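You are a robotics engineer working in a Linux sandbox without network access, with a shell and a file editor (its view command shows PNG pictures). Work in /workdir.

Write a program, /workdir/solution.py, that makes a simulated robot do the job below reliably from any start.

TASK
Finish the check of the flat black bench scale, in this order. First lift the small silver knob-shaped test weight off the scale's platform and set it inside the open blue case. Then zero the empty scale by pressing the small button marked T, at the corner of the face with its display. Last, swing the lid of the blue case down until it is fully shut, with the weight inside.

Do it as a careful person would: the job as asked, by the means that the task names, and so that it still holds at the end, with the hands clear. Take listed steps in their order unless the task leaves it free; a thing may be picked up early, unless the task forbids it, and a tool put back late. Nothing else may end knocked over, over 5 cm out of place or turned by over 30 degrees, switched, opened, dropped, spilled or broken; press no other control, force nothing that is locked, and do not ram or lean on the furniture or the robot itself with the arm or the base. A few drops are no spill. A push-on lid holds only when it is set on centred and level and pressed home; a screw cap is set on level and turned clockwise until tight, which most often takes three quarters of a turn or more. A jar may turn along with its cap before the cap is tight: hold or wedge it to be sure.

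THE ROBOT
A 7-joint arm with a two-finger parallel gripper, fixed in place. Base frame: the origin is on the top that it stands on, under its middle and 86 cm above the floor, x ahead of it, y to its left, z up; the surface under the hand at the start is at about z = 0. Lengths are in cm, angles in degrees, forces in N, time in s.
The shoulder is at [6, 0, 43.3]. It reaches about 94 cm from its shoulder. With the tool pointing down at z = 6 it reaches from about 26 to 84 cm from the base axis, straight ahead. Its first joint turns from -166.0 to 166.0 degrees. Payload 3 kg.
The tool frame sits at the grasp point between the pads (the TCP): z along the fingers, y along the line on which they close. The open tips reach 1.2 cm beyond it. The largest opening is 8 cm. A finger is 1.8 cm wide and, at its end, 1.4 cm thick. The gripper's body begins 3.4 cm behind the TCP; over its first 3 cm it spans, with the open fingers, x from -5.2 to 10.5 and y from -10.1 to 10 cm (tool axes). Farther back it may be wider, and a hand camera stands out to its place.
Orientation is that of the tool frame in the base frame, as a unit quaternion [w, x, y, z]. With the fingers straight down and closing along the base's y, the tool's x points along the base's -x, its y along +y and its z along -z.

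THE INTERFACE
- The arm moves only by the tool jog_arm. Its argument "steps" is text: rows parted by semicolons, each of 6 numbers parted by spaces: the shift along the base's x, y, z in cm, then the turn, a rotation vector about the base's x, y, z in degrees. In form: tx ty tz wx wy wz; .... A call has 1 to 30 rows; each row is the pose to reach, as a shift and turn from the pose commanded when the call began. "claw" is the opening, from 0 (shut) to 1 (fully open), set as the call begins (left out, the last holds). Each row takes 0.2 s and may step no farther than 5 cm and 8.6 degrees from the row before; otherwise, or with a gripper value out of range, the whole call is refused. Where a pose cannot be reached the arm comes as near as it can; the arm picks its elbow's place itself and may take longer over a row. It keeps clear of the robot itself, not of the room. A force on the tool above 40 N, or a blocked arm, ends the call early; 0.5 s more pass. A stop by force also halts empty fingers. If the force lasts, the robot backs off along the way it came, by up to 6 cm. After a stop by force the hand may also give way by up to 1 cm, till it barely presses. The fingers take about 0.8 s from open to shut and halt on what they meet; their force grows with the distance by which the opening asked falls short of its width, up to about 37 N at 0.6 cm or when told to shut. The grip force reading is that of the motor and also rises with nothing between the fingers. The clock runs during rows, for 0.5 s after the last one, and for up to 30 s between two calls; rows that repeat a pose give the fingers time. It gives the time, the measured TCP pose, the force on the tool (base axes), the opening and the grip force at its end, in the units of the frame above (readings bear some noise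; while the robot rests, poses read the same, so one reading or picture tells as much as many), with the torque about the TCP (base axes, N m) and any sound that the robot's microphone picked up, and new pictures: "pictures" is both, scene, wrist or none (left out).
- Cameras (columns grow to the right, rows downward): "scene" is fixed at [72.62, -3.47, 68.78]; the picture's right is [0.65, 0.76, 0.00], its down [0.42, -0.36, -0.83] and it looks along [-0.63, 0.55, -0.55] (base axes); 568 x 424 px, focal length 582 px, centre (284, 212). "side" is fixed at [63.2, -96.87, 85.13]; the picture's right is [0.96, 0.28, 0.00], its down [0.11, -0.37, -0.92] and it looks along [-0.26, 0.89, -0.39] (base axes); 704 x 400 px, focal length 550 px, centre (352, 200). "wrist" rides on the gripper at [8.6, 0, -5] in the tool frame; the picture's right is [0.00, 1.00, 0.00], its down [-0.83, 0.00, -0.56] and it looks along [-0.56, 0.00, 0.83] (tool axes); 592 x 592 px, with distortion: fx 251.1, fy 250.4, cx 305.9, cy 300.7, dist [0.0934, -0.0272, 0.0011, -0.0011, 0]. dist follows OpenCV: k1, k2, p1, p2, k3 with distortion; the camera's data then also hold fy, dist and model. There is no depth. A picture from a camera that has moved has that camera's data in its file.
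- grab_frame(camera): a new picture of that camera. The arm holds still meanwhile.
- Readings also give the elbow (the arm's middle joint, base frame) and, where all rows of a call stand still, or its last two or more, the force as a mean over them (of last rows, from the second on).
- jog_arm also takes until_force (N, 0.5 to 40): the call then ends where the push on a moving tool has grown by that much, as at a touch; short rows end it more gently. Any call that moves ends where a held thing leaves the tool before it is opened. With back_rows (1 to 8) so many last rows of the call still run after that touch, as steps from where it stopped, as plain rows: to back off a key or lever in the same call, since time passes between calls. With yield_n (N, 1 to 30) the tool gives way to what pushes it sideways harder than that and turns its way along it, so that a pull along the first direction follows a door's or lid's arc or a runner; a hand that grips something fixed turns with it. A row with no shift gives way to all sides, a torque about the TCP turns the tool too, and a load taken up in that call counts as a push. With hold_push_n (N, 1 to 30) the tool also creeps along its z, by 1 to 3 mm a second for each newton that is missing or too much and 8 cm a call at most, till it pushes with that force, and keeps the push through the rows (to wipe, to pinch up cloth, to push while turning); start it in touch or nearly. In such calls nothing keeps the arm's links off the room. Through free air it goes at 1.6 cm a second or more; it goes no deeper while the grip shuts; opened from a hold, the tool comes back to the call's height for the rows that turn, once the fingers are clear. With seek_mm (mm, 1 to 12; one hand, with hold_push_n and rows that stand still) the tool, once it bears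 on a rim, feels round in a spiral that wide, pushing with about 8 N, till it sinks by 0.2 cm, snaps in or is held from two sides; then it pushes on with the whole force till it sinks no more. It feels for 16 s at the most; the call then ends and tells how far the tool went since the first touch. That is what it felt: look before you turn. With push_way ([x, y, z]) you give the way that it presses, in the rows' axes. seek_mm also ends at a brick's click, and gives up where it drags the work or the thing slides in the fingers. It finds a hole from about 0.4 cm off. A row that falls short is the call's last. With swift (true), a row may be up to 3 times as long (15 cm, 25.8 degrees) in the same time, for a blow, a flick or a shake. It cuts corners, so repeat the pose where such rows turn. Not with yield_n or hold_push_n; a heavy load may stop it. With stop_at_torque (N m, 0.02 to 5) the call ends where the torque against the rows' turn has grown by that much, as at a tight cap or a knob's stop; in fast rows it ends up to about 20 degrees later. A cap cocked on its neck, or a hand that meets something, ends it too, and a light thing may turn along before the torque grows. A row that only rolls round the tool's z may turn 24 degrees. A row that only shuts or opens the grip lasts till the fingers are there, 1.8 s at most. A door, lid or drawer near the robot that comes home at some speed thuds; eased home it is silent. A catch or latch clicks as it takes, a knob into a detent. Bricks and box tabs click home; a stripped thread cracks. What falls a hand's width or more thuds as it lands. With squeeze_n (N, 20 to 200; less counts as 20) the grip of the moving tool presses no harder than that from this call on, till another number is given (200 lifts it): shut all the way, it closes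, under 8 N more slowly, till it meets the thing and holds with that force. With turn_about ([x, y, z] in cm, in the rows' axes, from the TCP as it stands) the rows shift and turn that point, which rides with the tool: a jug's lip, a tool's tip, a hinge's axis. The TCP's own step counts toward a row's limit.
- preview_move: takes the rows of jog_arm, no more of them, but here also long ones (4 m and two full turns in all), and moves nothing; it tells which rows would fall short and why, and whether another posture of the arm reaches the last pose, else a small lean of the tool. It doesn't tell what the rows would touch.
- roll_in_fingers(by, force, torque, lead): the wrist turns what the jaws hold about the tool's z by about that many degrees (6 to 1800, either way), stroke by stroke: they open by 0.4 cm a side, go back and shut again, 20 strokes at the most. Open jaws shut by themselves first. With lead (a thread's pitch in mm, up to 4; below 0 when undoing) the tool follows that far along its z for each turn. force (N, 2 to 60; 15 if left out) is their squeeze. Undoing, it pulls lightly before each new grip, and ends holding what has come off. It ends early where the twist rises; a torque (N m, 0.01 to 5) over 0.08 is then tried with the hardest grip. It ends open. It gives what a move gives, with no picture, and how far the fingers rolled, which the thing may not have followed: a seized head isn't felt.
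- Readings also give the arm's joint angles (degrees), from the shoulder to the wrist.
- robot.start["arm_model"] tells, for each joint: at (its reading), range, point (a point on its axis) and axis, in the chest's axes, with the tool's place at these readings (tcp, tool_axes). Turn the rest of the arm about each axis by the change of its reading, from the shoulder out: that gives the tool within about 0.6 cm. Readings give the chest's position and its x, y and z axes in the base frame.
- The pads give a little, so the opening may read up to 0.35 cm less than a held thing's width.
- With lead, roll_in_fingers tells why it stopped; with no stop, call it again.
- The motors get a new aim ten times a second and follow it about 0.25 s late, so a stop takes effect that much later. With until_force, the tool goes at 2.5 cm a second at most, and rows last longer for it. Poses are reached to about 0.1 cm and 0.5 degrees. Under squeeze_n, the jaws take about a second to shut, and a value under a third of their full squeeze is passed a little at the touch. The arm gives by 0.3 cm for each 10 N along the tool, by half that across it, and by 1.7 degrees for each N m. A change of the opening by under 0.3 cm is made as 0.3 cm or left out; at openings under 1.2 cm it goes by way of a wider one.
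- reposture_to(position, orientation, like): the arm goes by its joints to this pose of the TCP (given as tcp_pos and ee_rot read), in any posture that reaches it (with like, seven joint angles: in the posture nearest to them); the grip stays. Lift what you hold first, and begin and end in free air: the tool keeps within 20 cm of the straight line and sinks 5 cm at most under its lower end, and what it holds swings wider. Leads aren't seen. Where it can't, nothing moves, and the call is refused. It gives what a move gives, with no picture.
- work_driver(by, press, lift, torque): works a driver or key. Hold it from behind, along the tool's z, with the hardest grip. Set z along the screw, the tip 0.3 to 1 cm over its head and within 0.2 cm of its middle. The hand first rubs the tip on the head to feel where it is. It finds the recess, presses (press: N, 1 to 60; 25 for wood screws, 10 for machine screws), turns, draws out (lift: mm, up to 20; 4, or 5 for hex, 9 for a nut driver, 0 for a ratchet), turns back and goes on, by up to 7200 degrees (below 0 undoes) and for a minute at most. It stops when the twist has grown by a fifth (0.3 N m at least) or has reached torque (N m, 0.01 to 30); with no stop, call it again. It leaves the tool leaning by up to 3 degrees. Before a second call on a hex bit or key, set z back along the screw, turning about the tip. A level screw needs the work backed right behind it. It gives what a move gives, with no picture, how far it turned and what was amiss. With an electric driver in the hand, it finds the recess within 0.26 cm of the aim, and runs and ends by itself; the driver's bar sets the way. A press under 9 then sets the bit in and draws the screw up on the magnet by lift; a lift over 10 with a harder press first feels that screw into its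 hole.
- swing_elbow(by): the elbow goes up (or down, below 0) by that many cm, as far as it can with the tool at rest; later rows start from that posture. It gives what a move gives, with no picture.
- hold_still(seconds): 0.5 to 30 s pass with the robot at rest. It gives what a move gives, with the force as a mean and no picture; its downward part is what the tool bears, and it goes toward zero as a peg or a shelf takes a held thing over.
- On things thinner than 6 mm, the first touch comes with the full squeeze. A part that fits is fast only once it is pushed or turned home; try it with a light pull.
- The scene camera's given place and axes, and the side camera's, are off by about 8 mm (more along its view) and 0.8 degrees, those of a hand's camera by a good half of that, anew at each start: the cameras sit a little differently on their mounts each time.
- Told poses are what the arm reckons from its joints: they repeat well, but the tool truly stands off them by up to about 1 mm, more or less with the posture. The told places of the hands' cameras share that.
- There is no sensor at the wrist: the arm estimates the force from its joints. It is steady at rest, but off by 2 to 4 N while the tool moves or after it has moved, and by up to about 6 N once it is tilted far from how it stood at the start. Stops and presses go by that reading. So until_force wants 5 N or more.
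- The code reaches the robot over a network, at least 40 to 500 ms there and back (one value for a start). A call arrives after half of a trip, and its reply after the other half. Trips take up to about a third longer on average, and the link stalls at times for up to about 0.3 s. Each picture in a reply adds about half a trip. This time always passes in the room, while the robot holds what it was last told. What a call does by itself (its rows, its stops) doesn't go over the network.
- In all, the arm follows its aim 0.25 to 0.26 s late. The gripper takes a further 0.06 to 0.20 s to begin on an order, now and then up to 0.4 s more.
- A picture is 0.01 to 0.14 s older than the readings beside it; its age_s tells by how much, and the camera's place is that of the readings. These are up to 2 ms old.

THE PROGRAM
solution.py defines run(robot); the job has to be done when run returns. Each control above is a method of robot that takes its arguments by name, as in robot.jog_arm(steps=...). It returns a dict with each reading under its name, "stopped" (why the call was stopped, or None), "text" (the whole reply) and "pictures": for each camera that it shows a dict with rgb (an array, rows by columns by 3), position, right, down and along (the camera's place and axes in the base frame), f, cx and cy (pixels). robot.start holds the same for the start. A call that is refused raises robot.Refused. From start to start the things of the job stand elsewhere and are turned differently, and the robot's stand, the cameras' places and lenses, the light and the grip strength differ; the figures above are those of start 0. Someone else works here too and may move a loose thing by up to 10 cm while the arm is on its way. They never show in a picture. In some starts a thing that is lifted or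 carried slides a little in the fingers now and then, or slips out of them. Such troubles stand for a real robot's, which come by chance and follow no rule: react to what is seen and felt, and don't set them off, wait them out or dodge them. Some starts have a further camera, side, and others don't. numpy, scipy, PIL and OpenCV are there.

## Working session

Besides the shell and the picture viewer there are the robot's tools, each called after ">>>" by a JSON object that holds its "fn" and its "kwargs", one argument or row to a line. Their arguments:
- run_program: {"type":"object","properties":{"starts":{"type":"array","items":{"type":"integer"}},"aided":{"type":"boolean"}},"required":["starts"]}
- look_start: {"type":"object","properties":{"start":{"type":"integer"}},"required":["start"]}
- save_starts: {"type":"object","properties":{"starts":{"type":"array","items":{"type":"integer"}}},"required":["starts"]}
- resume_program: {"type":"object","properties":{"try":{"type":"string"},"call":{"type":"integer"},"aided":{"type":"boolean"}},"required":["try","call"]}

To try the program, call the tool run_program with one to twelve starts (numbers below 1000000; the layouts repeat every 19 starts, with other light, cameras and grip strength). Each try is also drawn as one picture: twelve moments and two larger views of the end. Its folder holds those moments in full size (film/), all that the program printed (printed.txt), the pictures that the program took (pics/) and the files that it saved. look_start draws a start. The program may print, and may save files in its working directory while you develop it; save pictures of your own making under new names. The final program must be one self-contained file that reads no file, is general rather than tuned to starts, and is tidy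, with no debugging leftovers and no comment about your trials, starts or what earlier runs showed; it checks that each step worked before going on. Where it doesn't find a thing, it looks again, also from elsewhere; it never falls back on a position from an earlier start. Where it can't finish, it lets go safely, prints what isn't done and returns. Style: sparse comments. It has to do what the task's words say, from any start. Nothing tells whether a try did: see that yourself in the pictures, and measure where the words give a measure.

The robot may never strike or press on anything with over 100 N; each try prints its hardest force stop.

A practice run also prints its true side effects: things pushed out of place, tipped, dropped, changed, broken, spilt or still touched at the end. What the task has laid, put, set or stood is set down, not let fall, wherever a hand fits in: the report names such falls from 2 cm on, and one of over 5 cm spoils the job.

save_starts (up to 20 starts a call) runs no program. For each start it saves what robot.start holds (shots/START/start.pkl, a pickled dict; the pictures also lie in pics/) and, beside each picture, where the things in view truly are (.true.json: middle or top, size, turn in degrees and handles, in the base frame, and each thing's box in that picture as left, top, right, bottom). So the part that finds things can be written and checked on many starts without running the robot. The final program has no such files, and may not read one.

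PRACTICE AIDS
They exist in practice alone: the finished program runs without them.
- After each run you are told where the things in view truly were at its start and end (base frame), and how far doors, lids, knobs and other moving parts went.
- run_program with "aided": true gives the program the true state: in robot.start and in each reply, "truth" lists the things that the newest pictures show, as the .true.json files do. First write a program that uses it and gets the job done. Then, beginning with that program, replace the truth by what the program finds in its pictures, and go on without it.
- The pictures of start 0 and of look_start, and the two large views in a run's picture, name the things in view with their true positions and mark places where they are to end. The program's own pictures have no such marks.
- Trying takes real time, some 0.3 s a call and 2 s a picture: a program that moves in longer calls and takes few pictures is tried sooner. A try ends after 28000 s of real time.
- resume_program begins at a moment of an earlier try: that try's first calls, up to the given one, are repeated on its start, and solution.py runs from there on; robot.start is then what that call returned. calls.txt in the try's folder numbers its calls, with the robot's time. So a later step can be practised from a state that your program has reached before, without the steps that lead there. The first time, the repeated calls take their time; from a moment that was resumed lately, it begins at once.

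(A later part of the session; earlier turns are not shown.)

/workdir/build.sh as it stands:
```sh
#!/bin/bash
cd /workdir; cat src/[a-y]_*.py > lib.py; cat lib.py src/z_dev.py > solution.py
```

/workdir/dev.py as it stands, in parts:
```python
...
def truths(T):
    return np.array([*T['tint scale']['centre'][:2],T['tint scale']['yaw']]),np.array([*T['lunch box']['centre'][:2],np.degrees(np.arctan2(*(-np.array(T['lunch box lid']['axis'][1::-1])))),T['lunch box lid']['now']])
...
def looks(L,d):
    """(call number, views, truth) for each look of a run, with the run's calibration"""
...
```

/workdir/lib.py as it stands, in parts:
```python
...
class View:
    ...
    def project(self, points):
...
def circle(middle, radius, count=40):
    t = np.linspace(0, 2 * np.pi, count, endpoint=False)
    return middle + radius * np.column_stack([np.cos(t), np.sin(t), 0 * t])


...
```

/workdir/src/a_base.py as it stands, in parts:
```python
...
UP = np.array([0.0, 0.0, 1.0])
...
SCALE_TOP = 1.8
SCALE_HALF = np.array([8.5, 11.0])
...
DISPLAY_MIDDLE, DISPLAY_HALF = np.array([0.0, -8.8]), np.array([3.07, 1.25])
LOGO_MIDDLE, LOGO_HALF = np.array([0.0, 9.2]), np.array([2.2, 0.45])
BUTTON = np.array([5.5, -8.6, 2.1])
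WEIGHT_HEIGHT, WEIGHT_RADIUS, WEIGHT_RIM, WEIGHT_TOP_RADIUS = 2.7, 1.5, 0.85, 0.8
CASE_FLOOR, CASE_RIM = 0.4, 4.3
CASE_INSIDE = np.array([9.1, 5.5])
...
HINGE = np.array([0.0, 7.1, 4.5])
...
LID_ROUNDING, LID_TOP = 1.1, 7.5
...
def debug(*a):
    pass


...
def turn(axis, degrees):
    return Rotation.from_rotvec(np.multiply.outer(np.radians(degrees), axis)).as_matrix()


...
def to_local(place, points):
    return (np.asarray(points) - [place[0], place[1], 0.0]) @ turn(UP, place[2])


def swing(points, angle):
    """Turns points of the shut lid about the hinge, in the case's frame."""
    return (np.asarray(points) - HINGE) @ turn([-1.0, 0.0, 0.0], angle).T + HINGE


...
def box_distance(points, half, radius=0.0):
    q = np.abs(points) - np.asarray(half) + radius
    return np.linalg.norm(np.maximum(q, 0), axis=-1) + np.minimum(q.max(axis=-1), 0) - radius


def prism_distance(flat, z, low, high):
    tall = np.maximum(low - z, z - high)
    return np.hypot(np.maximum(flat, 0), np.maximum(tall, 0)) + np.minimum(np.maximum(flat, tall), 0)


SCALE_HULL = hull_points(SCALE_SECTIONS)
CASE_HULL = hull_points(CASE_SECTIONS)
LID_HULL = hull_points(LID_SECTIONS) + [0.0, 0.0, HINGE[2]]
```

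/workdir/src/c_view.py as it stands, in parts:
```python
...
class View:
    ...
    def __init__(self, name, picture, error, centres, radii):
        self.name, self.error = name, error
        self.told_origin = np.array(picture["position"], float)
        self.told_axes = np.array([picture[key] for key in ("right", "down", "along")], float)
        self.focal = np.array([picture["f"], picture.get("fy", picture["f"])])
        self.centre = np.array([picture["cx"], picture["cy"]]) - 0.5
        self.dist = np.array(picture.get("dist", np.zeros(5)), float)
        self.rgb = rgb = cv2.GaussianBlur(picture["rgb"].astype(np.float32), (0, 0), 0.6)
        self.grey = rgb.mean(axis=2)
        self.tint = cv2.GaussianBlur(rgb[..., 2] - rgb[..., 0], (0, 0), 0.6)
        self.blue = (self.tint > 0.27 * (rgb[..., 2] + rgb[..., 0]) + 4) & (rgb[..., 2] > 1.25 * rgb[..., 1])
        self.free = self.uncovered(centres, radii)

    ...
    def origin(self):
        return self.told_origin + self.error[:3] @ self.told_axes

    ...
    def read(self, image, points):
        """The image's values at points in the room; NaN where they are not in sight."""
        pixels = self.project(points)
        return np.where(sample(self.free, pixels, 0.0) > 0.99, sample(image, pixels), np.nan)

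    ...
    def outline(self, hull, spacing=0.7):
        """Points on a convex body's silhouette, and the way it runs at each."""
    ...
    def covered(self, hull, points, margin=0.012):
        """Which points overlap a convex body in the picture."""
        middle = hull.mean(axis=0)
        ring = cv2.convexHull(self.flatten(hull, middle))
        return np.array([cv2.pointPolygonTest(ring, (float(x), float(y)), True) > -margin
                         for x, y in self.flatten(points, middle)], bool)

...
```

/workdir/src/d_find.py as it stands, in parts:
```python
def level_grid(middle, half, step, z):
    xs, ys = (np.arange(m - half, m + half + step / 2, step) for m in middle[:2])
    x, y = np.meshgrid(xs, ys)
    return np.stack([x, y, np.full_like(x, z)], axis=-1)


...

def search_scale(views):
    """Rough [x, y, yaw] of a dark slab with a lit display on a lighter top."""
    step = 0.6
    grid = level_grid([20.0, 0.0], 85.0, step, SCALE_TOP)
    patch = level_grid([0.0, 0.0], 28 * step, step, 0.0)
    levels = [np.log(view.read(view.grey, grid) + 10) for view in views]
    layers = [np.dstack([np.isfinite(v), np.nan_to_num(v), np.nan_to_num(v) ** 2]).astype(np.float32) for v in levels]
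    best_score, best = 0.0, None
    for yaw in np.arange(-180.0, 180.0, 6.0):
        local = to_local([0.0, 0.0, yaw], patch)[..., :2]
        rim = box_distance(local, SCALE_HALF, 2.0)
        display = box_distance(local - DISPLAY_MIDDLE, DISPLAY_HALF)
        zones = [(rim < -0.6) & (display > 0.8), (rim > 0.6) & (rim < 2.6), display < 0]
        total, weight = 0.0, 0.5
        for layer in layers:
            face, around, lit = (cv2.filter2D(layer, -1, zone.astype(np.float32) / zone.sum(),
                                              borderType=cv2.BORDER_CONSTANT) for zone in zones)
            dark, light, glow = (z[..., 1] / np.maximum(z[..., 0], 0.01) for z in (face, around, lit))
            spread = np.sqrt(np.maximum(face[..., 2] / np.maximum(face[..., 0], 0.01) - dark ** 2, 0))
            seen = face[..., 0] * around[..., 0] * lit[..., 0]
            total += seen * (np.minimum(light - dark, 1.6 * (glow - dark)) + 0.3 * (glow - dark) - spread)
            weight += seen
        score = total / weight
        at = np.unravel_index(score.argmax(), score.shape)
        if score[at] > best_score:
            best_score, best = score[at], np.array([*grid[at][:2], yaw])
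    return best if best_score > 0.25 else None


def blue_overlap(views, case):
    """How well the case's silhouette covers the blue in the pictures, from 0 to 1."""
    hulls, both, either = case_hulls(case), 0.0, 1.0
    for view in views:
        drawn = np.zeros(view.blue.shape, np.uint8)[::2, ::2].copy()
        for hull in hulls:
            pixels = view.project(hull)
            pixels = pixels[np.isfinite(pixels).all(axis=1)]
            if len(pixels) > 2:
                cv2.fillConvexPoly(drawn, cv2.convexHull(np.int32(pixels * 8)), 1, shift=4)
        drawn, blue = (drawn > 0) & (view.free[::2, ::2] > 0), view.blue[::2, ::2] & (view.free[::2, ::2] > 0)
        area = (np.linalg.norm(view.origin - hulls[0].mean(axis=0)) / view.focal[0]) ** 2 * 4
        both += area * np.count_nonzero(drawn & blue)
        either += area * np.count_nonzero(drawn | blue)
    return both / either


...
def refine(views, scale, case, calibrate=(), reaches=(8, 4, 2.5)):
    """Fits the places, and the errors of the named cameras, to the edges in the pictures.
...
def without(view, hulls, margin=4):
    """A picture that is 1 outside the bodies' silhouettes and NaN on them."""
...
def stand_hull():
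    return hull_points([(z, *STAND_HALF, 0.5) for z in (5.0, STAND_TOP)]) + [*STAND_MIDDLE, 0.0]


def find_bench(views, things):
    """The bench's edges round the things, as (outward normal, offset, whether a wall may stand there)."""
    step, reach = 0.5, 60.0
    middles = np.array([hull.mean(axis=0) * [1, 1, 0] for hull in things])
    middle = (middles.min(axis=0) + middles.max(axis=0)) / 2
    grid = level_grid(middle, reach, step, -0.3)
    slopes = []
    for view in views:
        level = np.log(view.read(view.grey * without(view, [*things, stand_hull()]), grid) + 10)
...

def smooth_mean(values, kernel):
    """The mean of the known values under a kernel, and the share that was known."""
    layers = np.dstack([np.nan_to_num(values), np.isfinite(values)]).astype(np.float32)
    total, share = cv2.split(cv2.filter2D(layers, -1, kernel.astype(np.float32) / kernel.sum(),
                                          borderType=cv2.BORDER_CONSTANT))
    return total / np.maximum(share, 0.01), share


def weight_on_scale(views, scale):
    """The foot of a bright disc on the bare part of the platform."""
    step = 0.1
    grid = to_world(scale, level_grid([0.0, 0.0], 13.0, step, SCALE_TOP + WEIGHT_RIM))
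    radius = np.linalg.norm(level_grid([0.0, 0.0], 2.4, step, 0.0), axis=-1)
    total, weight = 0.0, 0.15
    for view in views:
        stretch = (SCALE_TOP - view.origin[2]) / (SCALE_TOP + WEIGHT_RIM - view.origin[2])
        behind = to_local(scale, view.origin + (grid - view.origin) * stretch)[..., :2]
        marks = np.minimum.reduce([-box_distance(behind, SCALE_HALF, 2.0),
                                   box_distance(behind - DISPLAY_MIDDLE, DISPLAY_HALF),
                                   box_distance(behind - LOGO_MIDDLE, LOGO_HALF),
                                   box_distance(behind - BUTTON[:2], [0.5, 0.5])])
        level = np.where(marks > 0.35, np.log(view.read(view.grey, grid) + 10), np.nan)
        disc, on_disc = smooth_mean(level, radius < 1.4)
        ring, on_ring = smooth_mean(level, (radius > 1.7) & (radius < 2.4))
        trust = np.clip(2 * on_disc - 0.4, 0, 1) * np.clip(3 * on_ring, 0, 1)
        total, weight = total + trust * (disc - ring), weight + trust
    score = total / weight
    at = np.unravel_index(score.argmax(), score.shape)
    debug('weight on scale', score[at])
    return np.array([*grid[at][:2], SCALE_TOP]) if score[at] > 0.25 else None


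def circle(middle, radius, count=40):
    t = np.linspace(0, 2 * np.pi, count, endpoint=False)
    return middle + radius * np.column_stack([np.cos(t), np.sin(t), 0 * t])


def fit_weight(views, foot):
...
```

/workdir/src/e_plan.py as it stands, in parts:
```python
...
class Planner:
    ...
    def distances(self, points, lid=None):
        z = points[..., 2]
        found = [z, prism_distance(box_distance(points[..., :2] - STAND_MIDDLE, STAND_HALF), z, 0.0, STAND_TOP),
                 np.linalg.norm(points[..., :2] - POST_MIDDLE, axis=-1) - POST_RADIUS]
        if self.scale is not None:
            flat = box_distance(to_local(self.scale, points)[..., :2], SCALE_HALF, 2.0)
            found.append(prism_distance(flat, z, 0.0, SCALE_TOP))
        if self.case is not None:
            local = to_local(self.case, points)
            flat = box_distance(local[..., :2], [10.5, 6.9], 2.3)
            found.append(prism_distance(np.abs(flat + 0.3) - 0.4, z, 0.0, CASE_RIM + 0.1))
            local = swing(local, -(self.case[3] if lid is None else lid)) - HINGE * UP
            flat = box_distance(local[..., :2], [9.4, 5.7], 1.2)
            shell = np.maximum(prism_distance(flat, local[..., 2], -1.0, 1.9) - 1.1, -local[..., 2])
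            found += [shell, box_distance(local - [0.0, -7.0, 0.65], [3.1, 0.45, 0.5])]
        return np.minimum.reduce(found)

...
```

View /workdir/v/a.png

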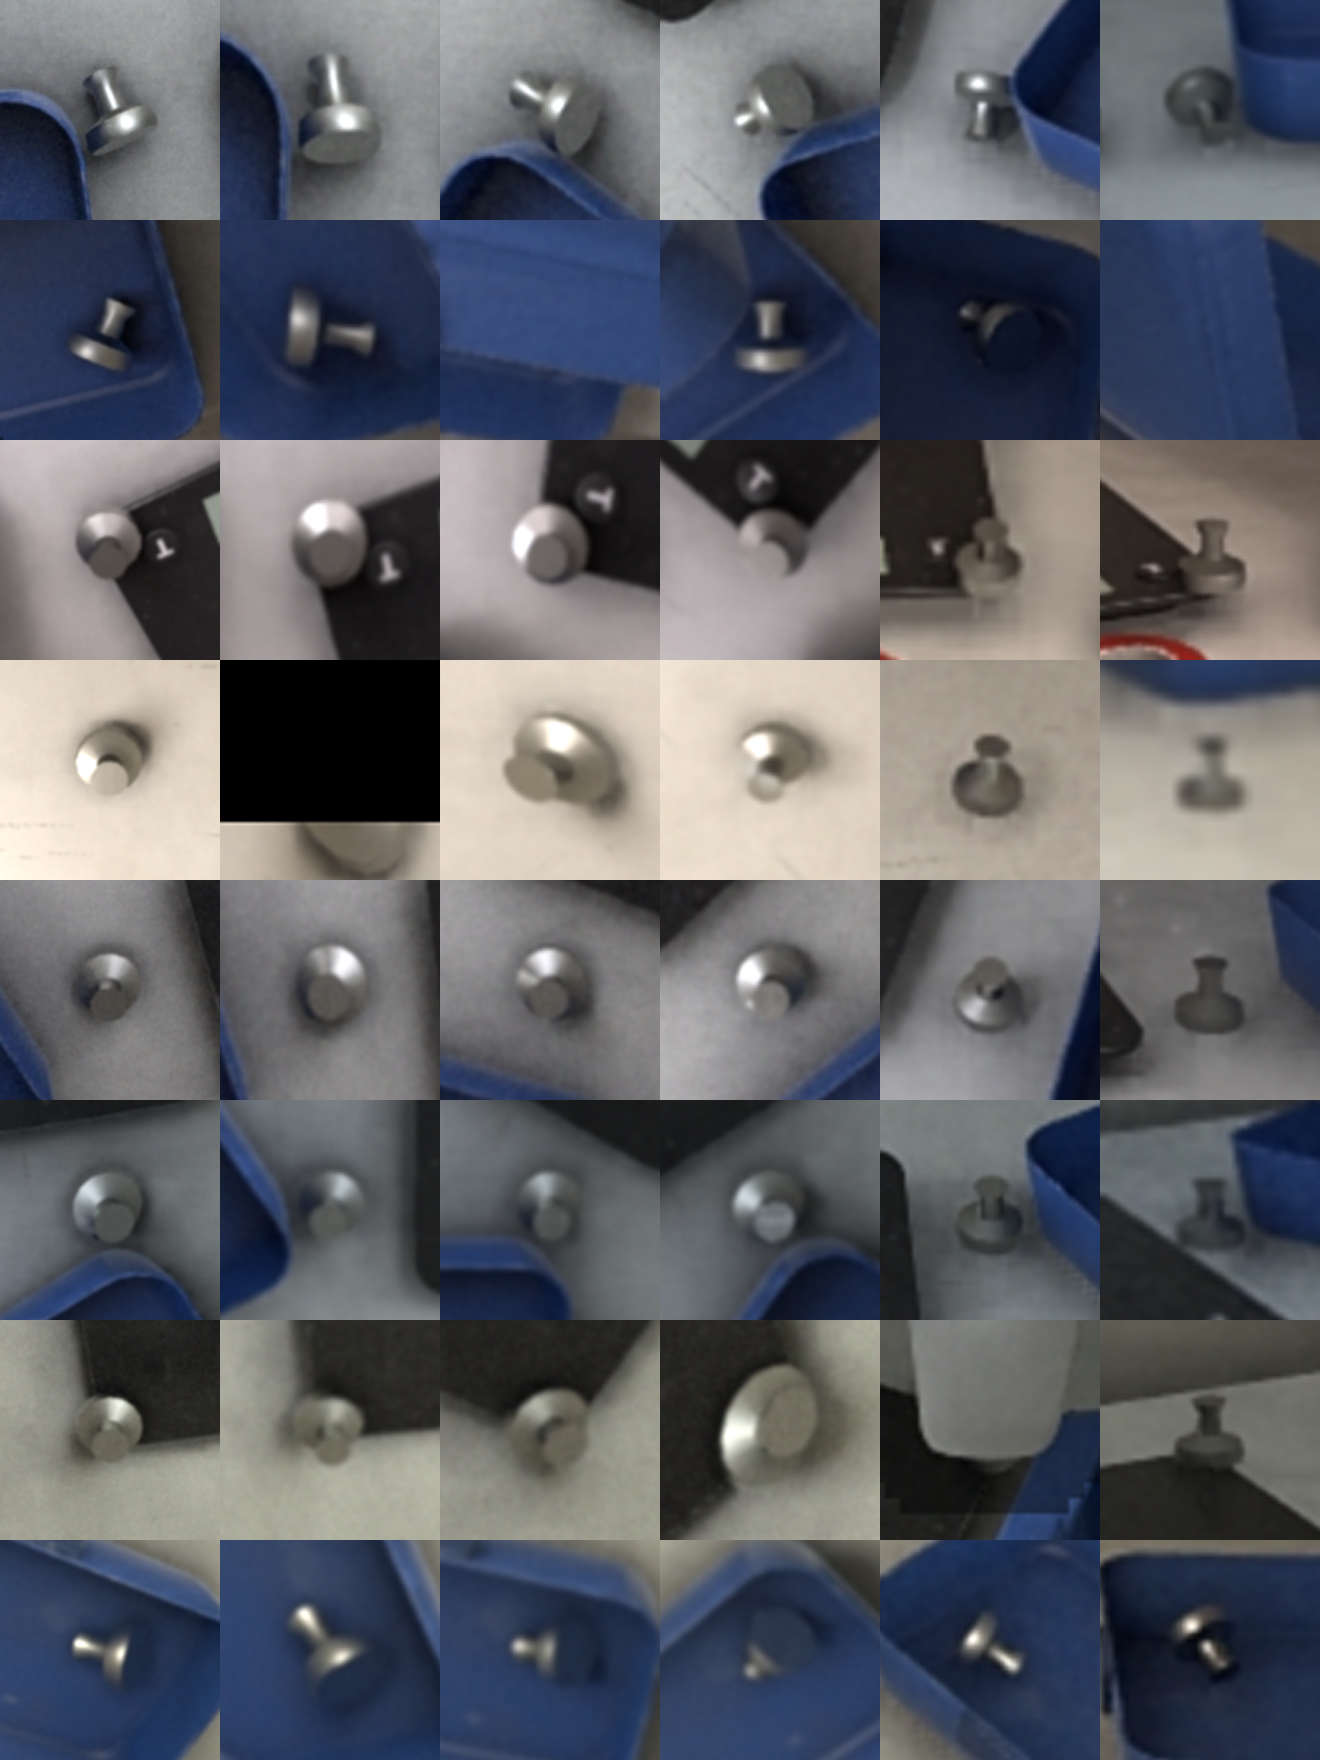

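View /workdir/v/b.png

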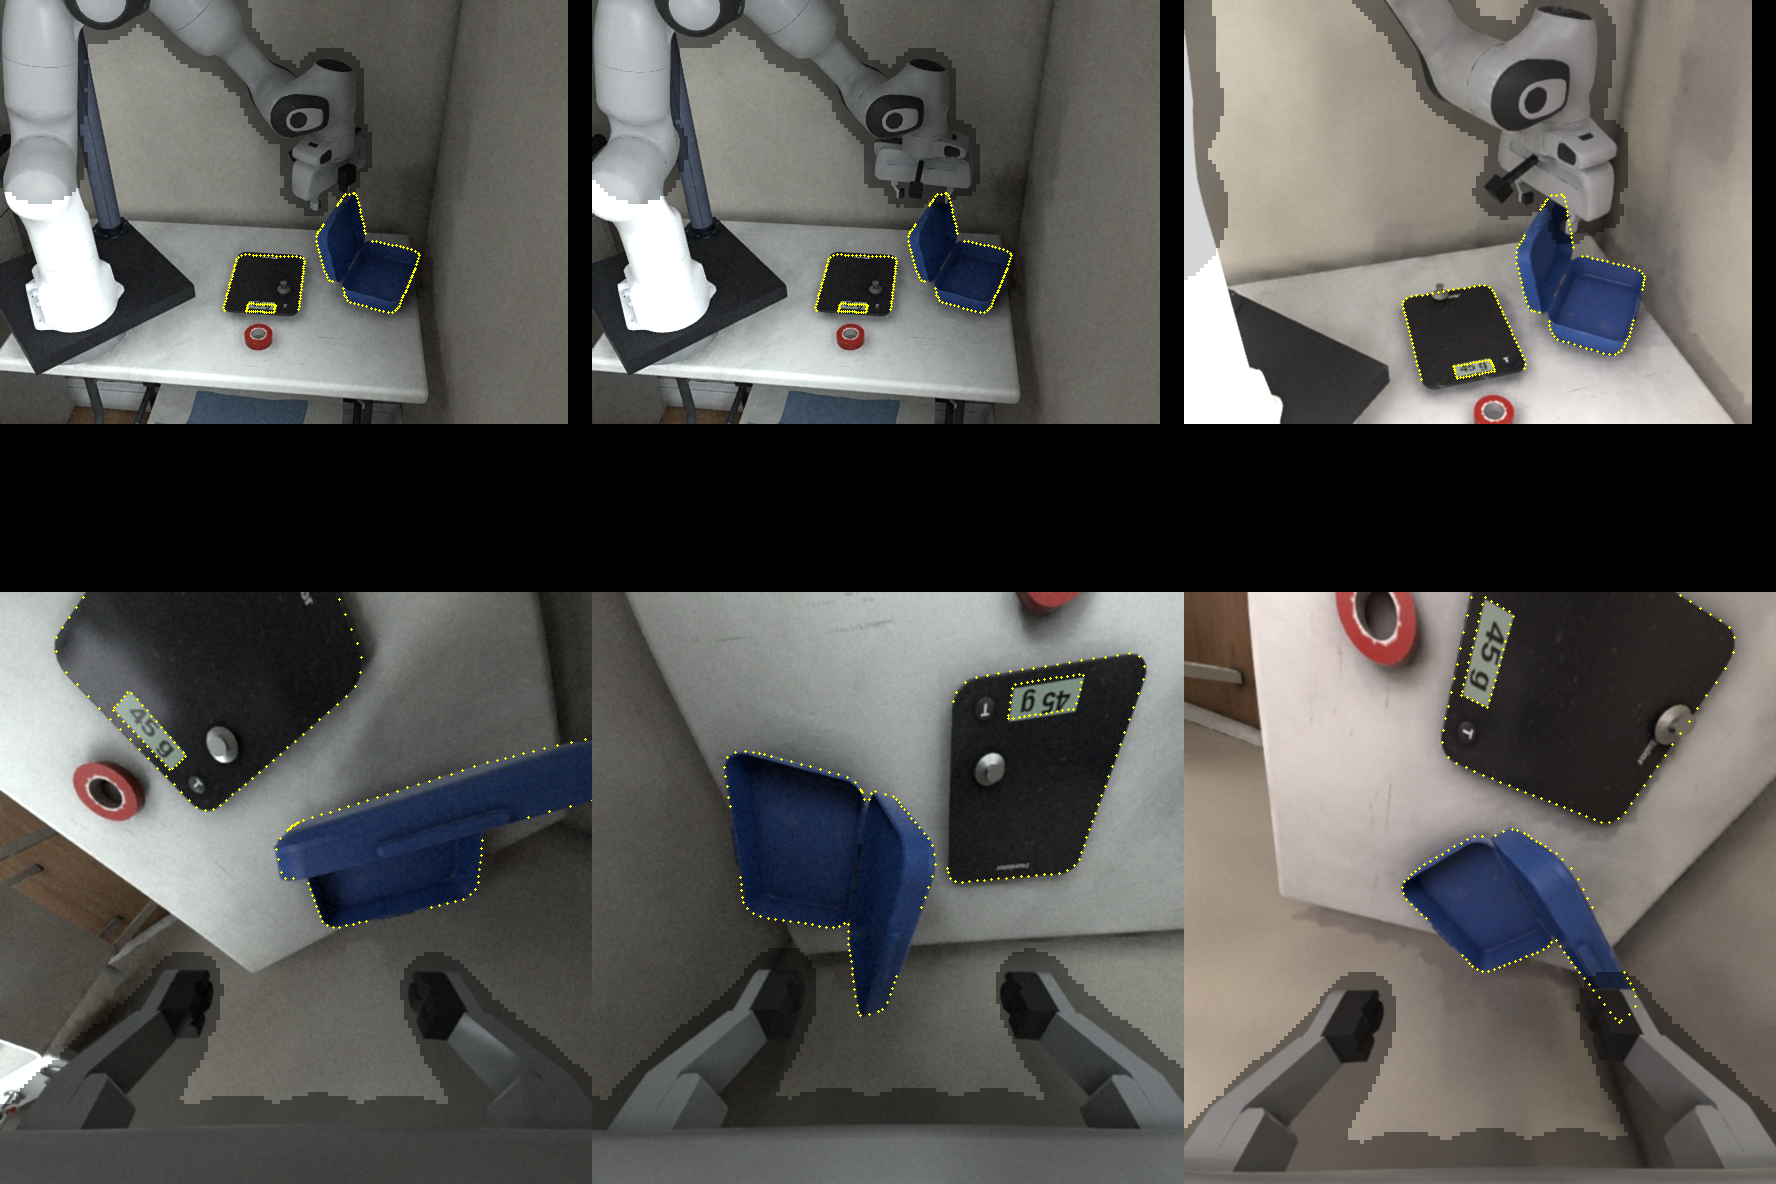

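```bash
cd /workdir && python - <<'E'
def sub(f,a,b):
    s=open(f).read(); assert a in s,(f,a); open(f,'w').write(s.replace(a,b))
s=open('src/d_find.py').read()
a=s.index('def search_scale(views):'); b=s.index('def blue_overlap')
s=s[:a]+'''def smooth_mean(values, kernel):
    """The mean of the known values under a kernel, and the share that was known."""
    layers = np.dstack([np.nan_to_num(values), np.isfinite(values)]).astype(np.float32)
    total, share = cv2.split(cv2.filter2D(layers, -1, kernel.astype(np.float32) / kernel.sum(),
                                          borderType=cv2.BORDER_CONSTANT))
    return total / np.maximum(share, 0.01), share


def peaks(score, size, count):
    """The indices of the highest local maxima."""
    found = np.argwhere((score == ndimage.maximum_filter(score, size)) & (score > 0))
    return [tuple(at) for at in found[np.argsort(-score[tuple(found.T)])[:count]]]


def search_scale(views):
    """Rough places [x, y, yaw] of dark slabs of the scale's size on a lighter top."""
    step = 0.75
    grid = level_grid([20.0, 0.0], 85.0, step, SCALE_TOP)
    patch = level_grid([0.0, 0.0], 22 * step, step, 0.0)
    levels = [np.log(view.read(np.where(view.blue, np.nan, view.grey) * without(view, [stand_hull()]), grid) + 10)
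              for view in views]
    yaws, scores = np.arange(0.0, 180.0, 6.0), []
    for yaw in yaws:
        rim = box_distance(to_local([0.0, 0.0, yaw], patch)[..., :2], SCALE_HALF, 2.0)
        total, weight = 0.0, 0.5
        for level in levels:
            dark, on_face = smooth_mean(level, rim < -0.5)
            light, around = smooth_mean(level, (rim > 0.5) & (rim < 2.8))
            spread = np.sqrt(np.maximum(smooth_mean(level ** 2, rim < -0.5)[0] - dark ** 2, 0))
            total, weight = total + on_face * around * (light - dark - 0.5 * spread), weight + on_face * around
        scores.append(total / weight)
    best, yaw = np.max(scores, axis=0), yaws[np.argmax(scores, axis=0)]
    return [np.array([*grid[at][:2], yaw[at] - flip]) for at in peaks(best, 9, 3) for flip in (0.0, 180.0)
            if best[at] > max(0.15, 0.6 * best.max())]


'''+s[b:]
a=s.index('def smooth_mean(values, kernel):',s.index('def find_bench'))
s=s[:a]+'''def weight_hulls(tilt, yaw):
    """The head and stem of the weight at rest on z = 0, with the head's middle over the origin."""
    ring = turn(UP, np.arange(0.0, 360.0, 15.0))[..., 0]
    axes = turn(UP, yaw) @ turn([0.0, 1.0, 0.0], tilt)
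    hulls = [np.vstack([radius * ring + (z - 0.5) * UP for z, radius in part]) @ axes.T for part in WEIGHT_PARTS]
    return [hull - min(h[:, 2].min() for h in hulls) * UP for hull in hulls]


def edge_field(view, grid, step):
    """Each grid point's edge as a complex number: twice its angle, and a strength from 0 to 1."""
    level = ndimage.gaussian_filter(np.log(view.read(view.rgb[..., 0], grid) + 15), 0.8, truncate=2.0)
    down, right = np.gradient(level, step)
    slope = right + 1j * down
    return slope ** 2 / (np.abs(slope) ** 2 + 0.25 ** 2)


def ground(scale, case, points):
    """The height of whatever a thing would rest on at these points."""
    on_scale = box_distance(to_local(scale, points)[..., :2], SCALE_HALF, 2.0) < 0
    in_case = box_distance(to_local(case, points)[..., :2], CASE_INSIDE + 0.6, 1.8) < 0
    return SCALE_TOP * on_scale + CASE_FLOOR * in_case


def fit_weight(views, case, near, postures):
    """Matches the weight's silhouette close to a point on the ground. Gives score, foot, tilt and yaw."""
    step, half, shifts = 0.1, 70, np.arange(-15, 16)
    level = near[2] + 1.0
    grid = level_grid(near, half * step, step, level)
    scores, weight = np.zeros((len(postures), len(shifts), len(shifts))), 0.6
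    for view in views:
        ray = view.origin - near - UP
        line = near + UP + np.outer(np.arange(2.0, min(30.0, np.linalg.norm(ray)), 0.3), ray / np.linalg.norm(ray))
        field = edge_field(view, grid, step)
        if np.isnan(field[half, half]) or ray[2] < 0.45 * np.linalg.norm(ray) or case_distance(case, line).min() < 0:
            continue
        trust = min(1.0, view.focal[0] / np.linalg.norm(ray) / 8.0)
        field, weight = np.nan_to_num(field), weight + trust
        for score, posture in zip(scores, postures):
            hulls = [hull + near for hull in weight_hulls(*posture)]
            spots, normals = [], []
            for hull, other in (hulls, hulls[::-1]):
                points, ways = view.outline(hull, 0.25)
                keep = ~view.covered(other, points, -0.001) | ((hull is hulls[1]) & (points[:, 2] > near[2] + 2.4))
                ends = np.array([points[keep], points[keep] + 0.05 * ways[keep]]) - view.origin
                ends = (ends * (level - view.origin[2]) / ends[..., 2:] + view.origin - near) @ [1.0, 1j, 0.0]
                spots.append(ends[0] / step)
                normals.append(-((ends[1] - ends[0]) / np.abs(ends[1] - ends[0])) ** 2)
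            spots, normals = np.concatenate(spots), np.concatenate(normals)
            rows, columns = (np.clip(np.add.outer(np.rint(part).astype(int) + half, shifts), 0, 2 * half)
                             for part in (spots.imag, spots.real))
            score += trust * (field[rows[:, :, None], columns[:, None]] * normals.conj()[:, None, None]).real.mean(axis=0)
    i, row, column = np.unravel_index(scores.argmax(), scores.shape)
    return scores.max() / weight, near + step * np.array([shifts[column], shifts[row], 0]), *postures[i]


def find_weight(views, scale, case, near, reach):
    """The weight, standing or lying within reach of a point, as (foot, tilt, yaw), or None."""
    step = 0.2
    grid = level_grid(near, reach + 2.0, step, 0.0)
    grid[..., 2] = ground(scale, case, grid)
    disc = np.linalg.norm(level_grid([0.0, 0.0], 1.8, step, 0.0), axis=-1) < 1.85
    total, weight = 0.0, 0.5
    for view in views:
        field = edge_field(view, grid + UP, step)
        (strength, seen), (real, _), (imag, _) = (smooth_mean(part, disc) for part in (np.abs(field), field.real, field.imag + 0 * field.real))
        total, weight = total + seen * (strength - np.hypot(real, imag)), weight + seen
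    red = sum(np.nan_to_num(view.read(view.red.astype(np.float32), grid + UP)) for view in views) > 0.4 * len(views)
    open_ground = ~ndimage.binary_fill_holes(ndimage.binary_dilation(red, iterations=3))
    open_ground &= np.linalg.norm(grid[..., :2] - near[:2], axis=-1) < reach
    postures = [(0.0, 0.0)] + [(WEIGHT_LIES, yaw) for yaw in np.arange(0.0, 360.0, 20.0)]
    fits = []
    for row, column in peaks(total / weight * open_ground, 11, 8):
        for z in np.unique(grid[max(row - 5, 0):row + 6, max(column - 5, 0):column + 6, 2]):
            fits.append(fit_weight(views, case, np.array([*grid[row, column, :2], z]), postures))
    fits.sort(key=lambda fit: -fit[0])
    debug('weight', *[(round(float(f[0]), 2), f[1].round(1).tolist(), f[2], float(f[3])) for f in fits[:3]])
    return fits[0][1:] if fits and fits[0][0] > 0.25 else None
'''
open('src/d_find.py','w').write(s)
sub('src/a_base.py',"WEIGHT_HEIGHT, WEIGHT_RADIUS, WEIGHT_RIM, WEIGHT_TOP_RADIUS = 2.7, 1.5, 0.85, 0.8","WEIGHT_PARTS = [[(0.0, 1.35), (0.2, 1.5), (0.8, 1.5), (1.15, 0.6)], [(1.15, 0.55), (2.7, 0.78)]]\nWEIGHT_LIES = 115.0")
sub('src/a_base.py',"LOGO_MIDDLE, LOGO_HALF = np.array([0.0, 9.2]), np.array([2.2, 0.45])\n","")
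sub('src/a_base.py',"\n\nSCALE_HULL =",'''

def case_distance(case, points):
    """The distance to the case's walls, its lid and the lid's tab."""
    local = to_local(case, points)
    walls = prism_distance(np.abs(box_distance(local[..., :2], [10.2, 6.6], 2.0)) - 0.4, local[..., 2], 0.0, CASE_RIM + 0.1)
    local = swing(local, -case[3]) - HINGE * UP
    lid = prism_distance(box_distance(local[..., :2], [9.4, 5.7], 1.2), local[..., 2], -1.0, 1.9) - LID_ROUNDING
    tab = box_distance(local - [0.0, -7.0, 0.65], [3.1, 0.45, 0.5])
    return np.minimum.reduce([walls, np.maximum(lid, -local[..., 2]), tab])


SCALE_HULL =''')
s=open('src/e_plan.py').read()
a=s.index("            local = to_local(self.case, points)\n"); b=s.index("        return np.minimum.reduce(found)")
s=s[:a]+"            found.append(case_distance([*self.case[:3], self.case[3] if lid is None else lid], points))\n"+s[b:]
open('src/e_plan.py','w').write(s)
sub('src/c_view.py',"        self.free = ","        self.red = rgb[..., 0] > 1.7 * rgb[..., 1:].max(axis=2) + 5\n        self.free = ")
E
./build.sh; cat > t_w.py <<'E'
from dev import *; import lib as L, sys, time
L.debug=lambda *a: print('     ',*a[1:])
def test(name,V,T,near,reach):
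    ts,tc=truths(T); k=T['cabinet knob']; t=time.time()
    ts,tc,_=L.refine(V,ts,tc)
    r=L.find_weight(V,ts,tc,np.array(near),reach)
    print(name,'err',None if r is None else (r[0]-k['centre'])[:2],r and r[1:],'true tilt',k['tilt'],k['yaw'],k['centre'],'t%.1f'%(time.time()-t))
for d in sys.argv[1:]:
    K=looks(L,d); print('==',d)
    if '007' in d:
        T=K[-1][2]; k=np.array(T['cabinet knob']['centre'])
        test('one look',K[-4][1],T,k+[2,1,0],10)
        test('survey',sum([V for _,V,_ in K[-3:]],[]),T,k+[2,1,0],30)
    else:
        T=K[3][2]; test('survey',sum([V for _,V,_ in K[1:4]],[]),T,T['tint scale']['centre'],14)
        T=K[4][2]; test('hover',K[4][1],T,T['cabinet knob']['centre'],3)
        T=K[7][2]; test('placed',K[7][1],T,T['cabinet knob']['centre'],3)
E
(python t_w.py runs/007_start{15,16,17,18} runs/006_start0 > v/a.txt 2>&1 & python t_w.py runs/007_start{21,23,25,28} runs/006_start9 > v/b.txt 2>&1; wait; cat v/a.txt v/b.txt)
```

```text
/workdir/lib.py:551: RuntimeWarning: invalid value encountered in divide
  return slope ** 2 / (np.abs(slope) ** 2 + 0.25 ** 2)
== runs/007_start15
      (0.29, [31.1, 43.0, 0.0], 115.0, 320.0) (0.27, [27.1, 39.0, 1.8], 115.0, 220.0) (0.24, [25.6, 37.3, 0.0], 115.0, 200.0)
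one look err [-0.7  0.3] (115.0, np.float64(320.0)) true tilt 115 -117.0 [31.8, 42.7, 1.2] t0.5
      (0.34, [31.0, 43.0, 0.0], 115.0, 320.0) (0.3, [22.8, 35.2, 1.8], 0.0, 0.0) (0.29, [22.7, 35.2, 1.8], 0.0, 0.0)
survey err [-0.8  0.3] (115.0, np.float64(320.0)) true tilt 115 -117.0 [31.8, 42.7, 1.2] t2.2
== runs/007_start16
      (0.3, [42.8, 53.4, 0.4], 115.0, 180.0) (0.16, [36.0, 49.6, 0.4], 0.0, 0.0) (0.16, [36.0, 49.2, 0.0], 115.0, 320.0)
one look err [0.9 0. ] (115.0, np.float64(180.0)) true tilt 115 148.0 [41.9, 53.4, 1.6] t0.5
      (0.33, [42.7, 53.4, 0.4], 115.0, 180.0) (0.24, [27.5, 31.5, 1.8], 115.0, 140.0) (0.24, [26.3, 31.8, 1.8], 0.0, 0.0)
survey err [ 0.8 -0. ] (115.0, np.float64(180.0)) true tilt 115 148.0 [41.9, 53.4, 1.6] t2.2
== runs/007_start17
      (0.47, [31.6, 34.9, 1.8], 0.0, 0.0) (0.44, [31.5, 35.1, 0.0], 115.0, 100.0) (0.27, [29.5, 33.8, 0.0], 115.0, 200.0)
one look err [0.1 0.1] (0.0, 0.0) true tilt 0 -169.0 [31.5, 34.8, 3.2] t0.5
      (0.49, [31.4, 34.8, 1.8], 0.0, 0.0) (0.32, [29.4, 33.8, 0.0], 115.0, 220.0) (0.27, [26.3, 31.6, 1.8], 0.0, 0.0)
survey err [-0.1  0. ] (0.0, 0.0) true tilt 0 -169.0 [31.5, 34.8, 3.2] t1.7
== runs/007_start18
      (0.49, [38.6, 39.9, 0.0], 0.0, 0.0) (0.12, [45.2, 50.5, 0.0], 115.0, 220.0) (0.04, [45.7, 41.6, 0.0], 115.0, 120.0)
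one look err [-0.  -0.1] (0.0, 0.0) true tilt 0 43.0 [38.6, 40.0, 1.4] t0.5
      (0.5, [38.5, 39.9, 0.0], 0.0, 0.0) (0.25, [22.8, 28.1, 1.8], 0.0, 0.0) (0.23, [20.1, 25.7, 1.8], 0.0, 0.0)
survey err [-0.1 -0.1] (0.0, 0.0) true tilt 0 43.0 [38.6, 40.0, 1.4] t1.9
== runs/006_start0
      (0.52, [7.5, 45.9, 1.8], 0.0, 0.0) (0.47, [7.4, 45.9, 1.8], 0.0, 0.0) (0.34, [7.2, 46.0, 0.0], 115.0, 140.0)
survey err [-0.3  0.2] (0.0, 0.0) true tilt 0 87.0 [7.8, 45.7, 3.2] t2.3
      (0.38, [7.8, 45.8, 1.8], 0.0, 0.0)
hover err [0.  0.1] (0.0, 0.0) true tilt 0 87.0 [7.8, 45.7, 3.2] t0.1
      (0.53, [33.2, 58.3, 0.4], 0.0, 0.0)
placed err [-0.2  0.2] (0.0, 0.0) true tilt 0 -173.0 [33.4, 58.1, 1.8] t0.2
/workdir/lib.py:551: RuntimeWarning: invalid value encountered in divide
  return slope ** 2 / (np.abs(slope) ** 2 + 0.25 ** 2)
== runs/007_start21
      (0.42, [28.4, 38.3, 0.0], 0.0, 0.0) (0.25, [27.3, 31.9, 1.8], 115.0, 220.0) (0.19, [38.1, 38.9, 0.4], 115.0, 60.0)
one look err [-0.   0.1] (0.0, 0.0) true tilt 0 -29.0 [28.4, 38.2, 1.4] t0.4
      (0.44, [28.4, 38.3, 0.0], 0.0, 0.0) (0.3, [25.8, 30.3, 0.0], 115.0, 220.0) (0.3, [22.8, 28.2, 1.8], 0.0, 0.0)
survey err [-0.   0.1] (0.0, 0.0) true tilt 0 -29.0 [28.4, 38.2, 1.4] t1.8
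== runs/007_start23
      (0.5, [19.5, 53.5, 0.0], 0.0, 0.0) (0.29, [32.7, 54.0, 0.4], 115.0, 0.0) (0.22, [14.4, 51.3, 0.0], 115.0, 140.0)
one look err [0.1 0. ] (0.0, 0.0) true tilt 0 91.0 [19.4, 53.5, 1.4] t0.5
      (0.54, [19.4, 53.5, 0.0], 0.0, 0.0) (0.29, [22.8, 35.2, 1.8], 0.0, 0.0) (0.28, [22.6, 35.4, 1.8], 0.0, 0.0)
survey err [-0. -0.] (0.0, 0.0) true tilt 0 91.0 [19.4, 53.5, 1.4] t1.9
== runs/007_start25
      (0.44, [14.4, 52.6, 1.8], 0.0, 0.0) (0.36, [14.1, 52.8, 0.0], 115.0, 140.0) (0.19, [9.8, 48.1, 1.8], 115.0, 220.0)
one look err [0.  0.1] (0.0, 0.0) true tilt 0 105.0 [14.4, 52.5, 3.2] t0.5
      (0.54, [14.3, 52.7, 1.8], 0.0, 0.0) (0.34, [14.0, 52.9, 0.0], 115.0, 140.0) (0.29, [16.7, 28.7, 0.0], 0.0, 0.0)
survey err [-0.1  0.2] (0.0, 0.0) true tilt 0 105.0 [14.4, 52.5, 3.2] t2.0
== runs/007_start28
      (0.26, [37.3, 50.5, 0.4], 115.0, 340.0) (0.2, [39.8, 43.5, 0.4], 115.0, 240.0) (0.11, [46.6, 42.4, 0.4], 0.0, 0.0)
one look err [-0.8 -0.2] (115.0, np.float64(340.0)) true tilt 117 78.0 [38.1, 50.7, 1.6] t0.3
      (0.31, [22.9, 35.3, 1.8], 0.0, 0.0) (0.31, [21.5, 34.2, 1.8], 0.0, 0.0) (0.29, [37.3, 50.7, 0.4], 115.0, 340.0)
survey err [-15.2 -15.4] (0.0, 0.0) true tilt 117 78.0 [38.1, 50.7, 1.6] t2.1
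== runs/006_start9
      (0.67, [8.6, 37.4, 1.8], 0.0, 0.0) (0.34, [4.3, 41.4, 0.0], 115.0, 140.0) (0.28, [26.2, 37.8, 0.0], 115.0, 60.0)
survey err [0.  0.1] (0.0, 0.0) true tilt 0 -66.0 [8.6, 37.3, 3.2] t2.0
      (0.57, [8.7, 37.3, 1.8], 0.0, 0.0) (0.4, [8.2, 37.8, 0.0], 115.0, 80.0)
hover err [0.1 0. ] (0.0, 0.0) true tilt 0 -66.0 [8.6, 37.3, 3.2] t0.2
      (0.45, [43.7, 48.3, 0.4], 0.0, 0.0)
placed err [0.3 0. ] (0.0, 0.0) true tilt 0 -114.0 [43.4, 48.3, 1.8] t0.2
```

```bash
cd /workdir && cat > t_wshape.py <<'E'
from dev import *; import lib as L, sys, time, warnings
warnings.simplefilter('ignore')
D=[]
for d in ['007_start%d'%i for i in (15,16,18,21,23,28)]+['006_start9','006_start4','006_start3']:
    K=looks(L,'runs/'+d); V=sum([V for _,V,_ in (K[-4:] if '007' in d else K[1:5])],[]); T=K[-1 if '007' in d else 4][2]
    ts,tc=truths(T); r=L.find_weight(V,ts,tc,np.array(T['cabinet knob']['centre']),3); D.append(([v for v in V if v.name=='wrist'],tc,r))
def sc(p):
    L.WEIGHT_PARTS=[[(0,p[0]),(p[1],p[2]),(p[3],p[4]),(p[5],p[6])],[(p[5],p[7]),(p[8],p[9]),(2.7,p[10])]]; L.WEIGHT_LIES=p[11]*50
    return np.array([L.fit_weight(V,tc,r[0],[(L.WEIGHT_LIES,r[2]+a) for a in (-7,0,7)] if r[1] else [(0.,0.)])[0] for V,tc,r in D])
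p=np.array([1.35,.2,1.5,.8,1.5,1.15,.6,.55,2.3,.6,.78,2.3]); b=sc(p); print(b)
for step in (.1,.1,.05):
    for i in range(12):
        for s in (step,-step):
            q=p.copy(); q[i]+=s; c=sc(q)
            if c.mean()>b.mean()+.001: p,b=q,c; break
    print(p,b)
sc(p); ims=[]
for V,tc,r in D[:6]:
    row=[]
    for v in V:
        k=r[0]+L.UP; u=v.project(k); rr=v.focal[0]/np.linalg.norm(v.origin-k)*3
        if not np.isfinite(u).all(): u=np.zeros(2)
        M=np.array([[110/rr,0,110-u[0]*110/rr],[0,110/rr,110-u[1]*110/rr]])
        im=cv2.warpAffine(np.uint8(np.clip(v.rgb[:,:,::-1]*1.3,0,255)),M,(220,220),flags=cv2.INTER_CUBIC)
        for h in L.weight_hulls(L.WEIGHT_LIES if r[1] else 0,r[2]):
            for w in v.project(v.outline(h+r[0],.25)[0]):
                if np.isfinite(w).all(): cv2.circle(im,tuple(np.int32(M@np.r_[w,1])),1,(0,255,255),-1)
        row.append(im)
    ims.append(np.vstack(row))
cv2.imwrite('v/a.png',np.hstack(ims))
E
python t_wshape.py
```

```text
[0.4  0.44 0.44 0.4  0.51 0.26 0.59 0.67 0.67]
[1.35 0.3  1.5  0.8  1.5  1.25 0.6  0.55 2.3  0.6  0.78 2.3 ] [0.41 0.42 0.42 0.4  0.51 0.27 0.61 0.69 0.67]
[1.35 0.3  1.5  0.8  1.5  1.25 0.6  0.55 2.3  0.6  0.78 2.3 ] [0.41 0.42 0.42 0.4  0.51 0.27 0.61 0.69 0.67]
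[1.35 0.35 1.5  0.8  1.5  1.25 0.6  0.55 2.3  0.6  0.78 2.3 ] [0.41 0.42 0.42 0.41 0.51 0.28 0.61 0.69 0.67]
```

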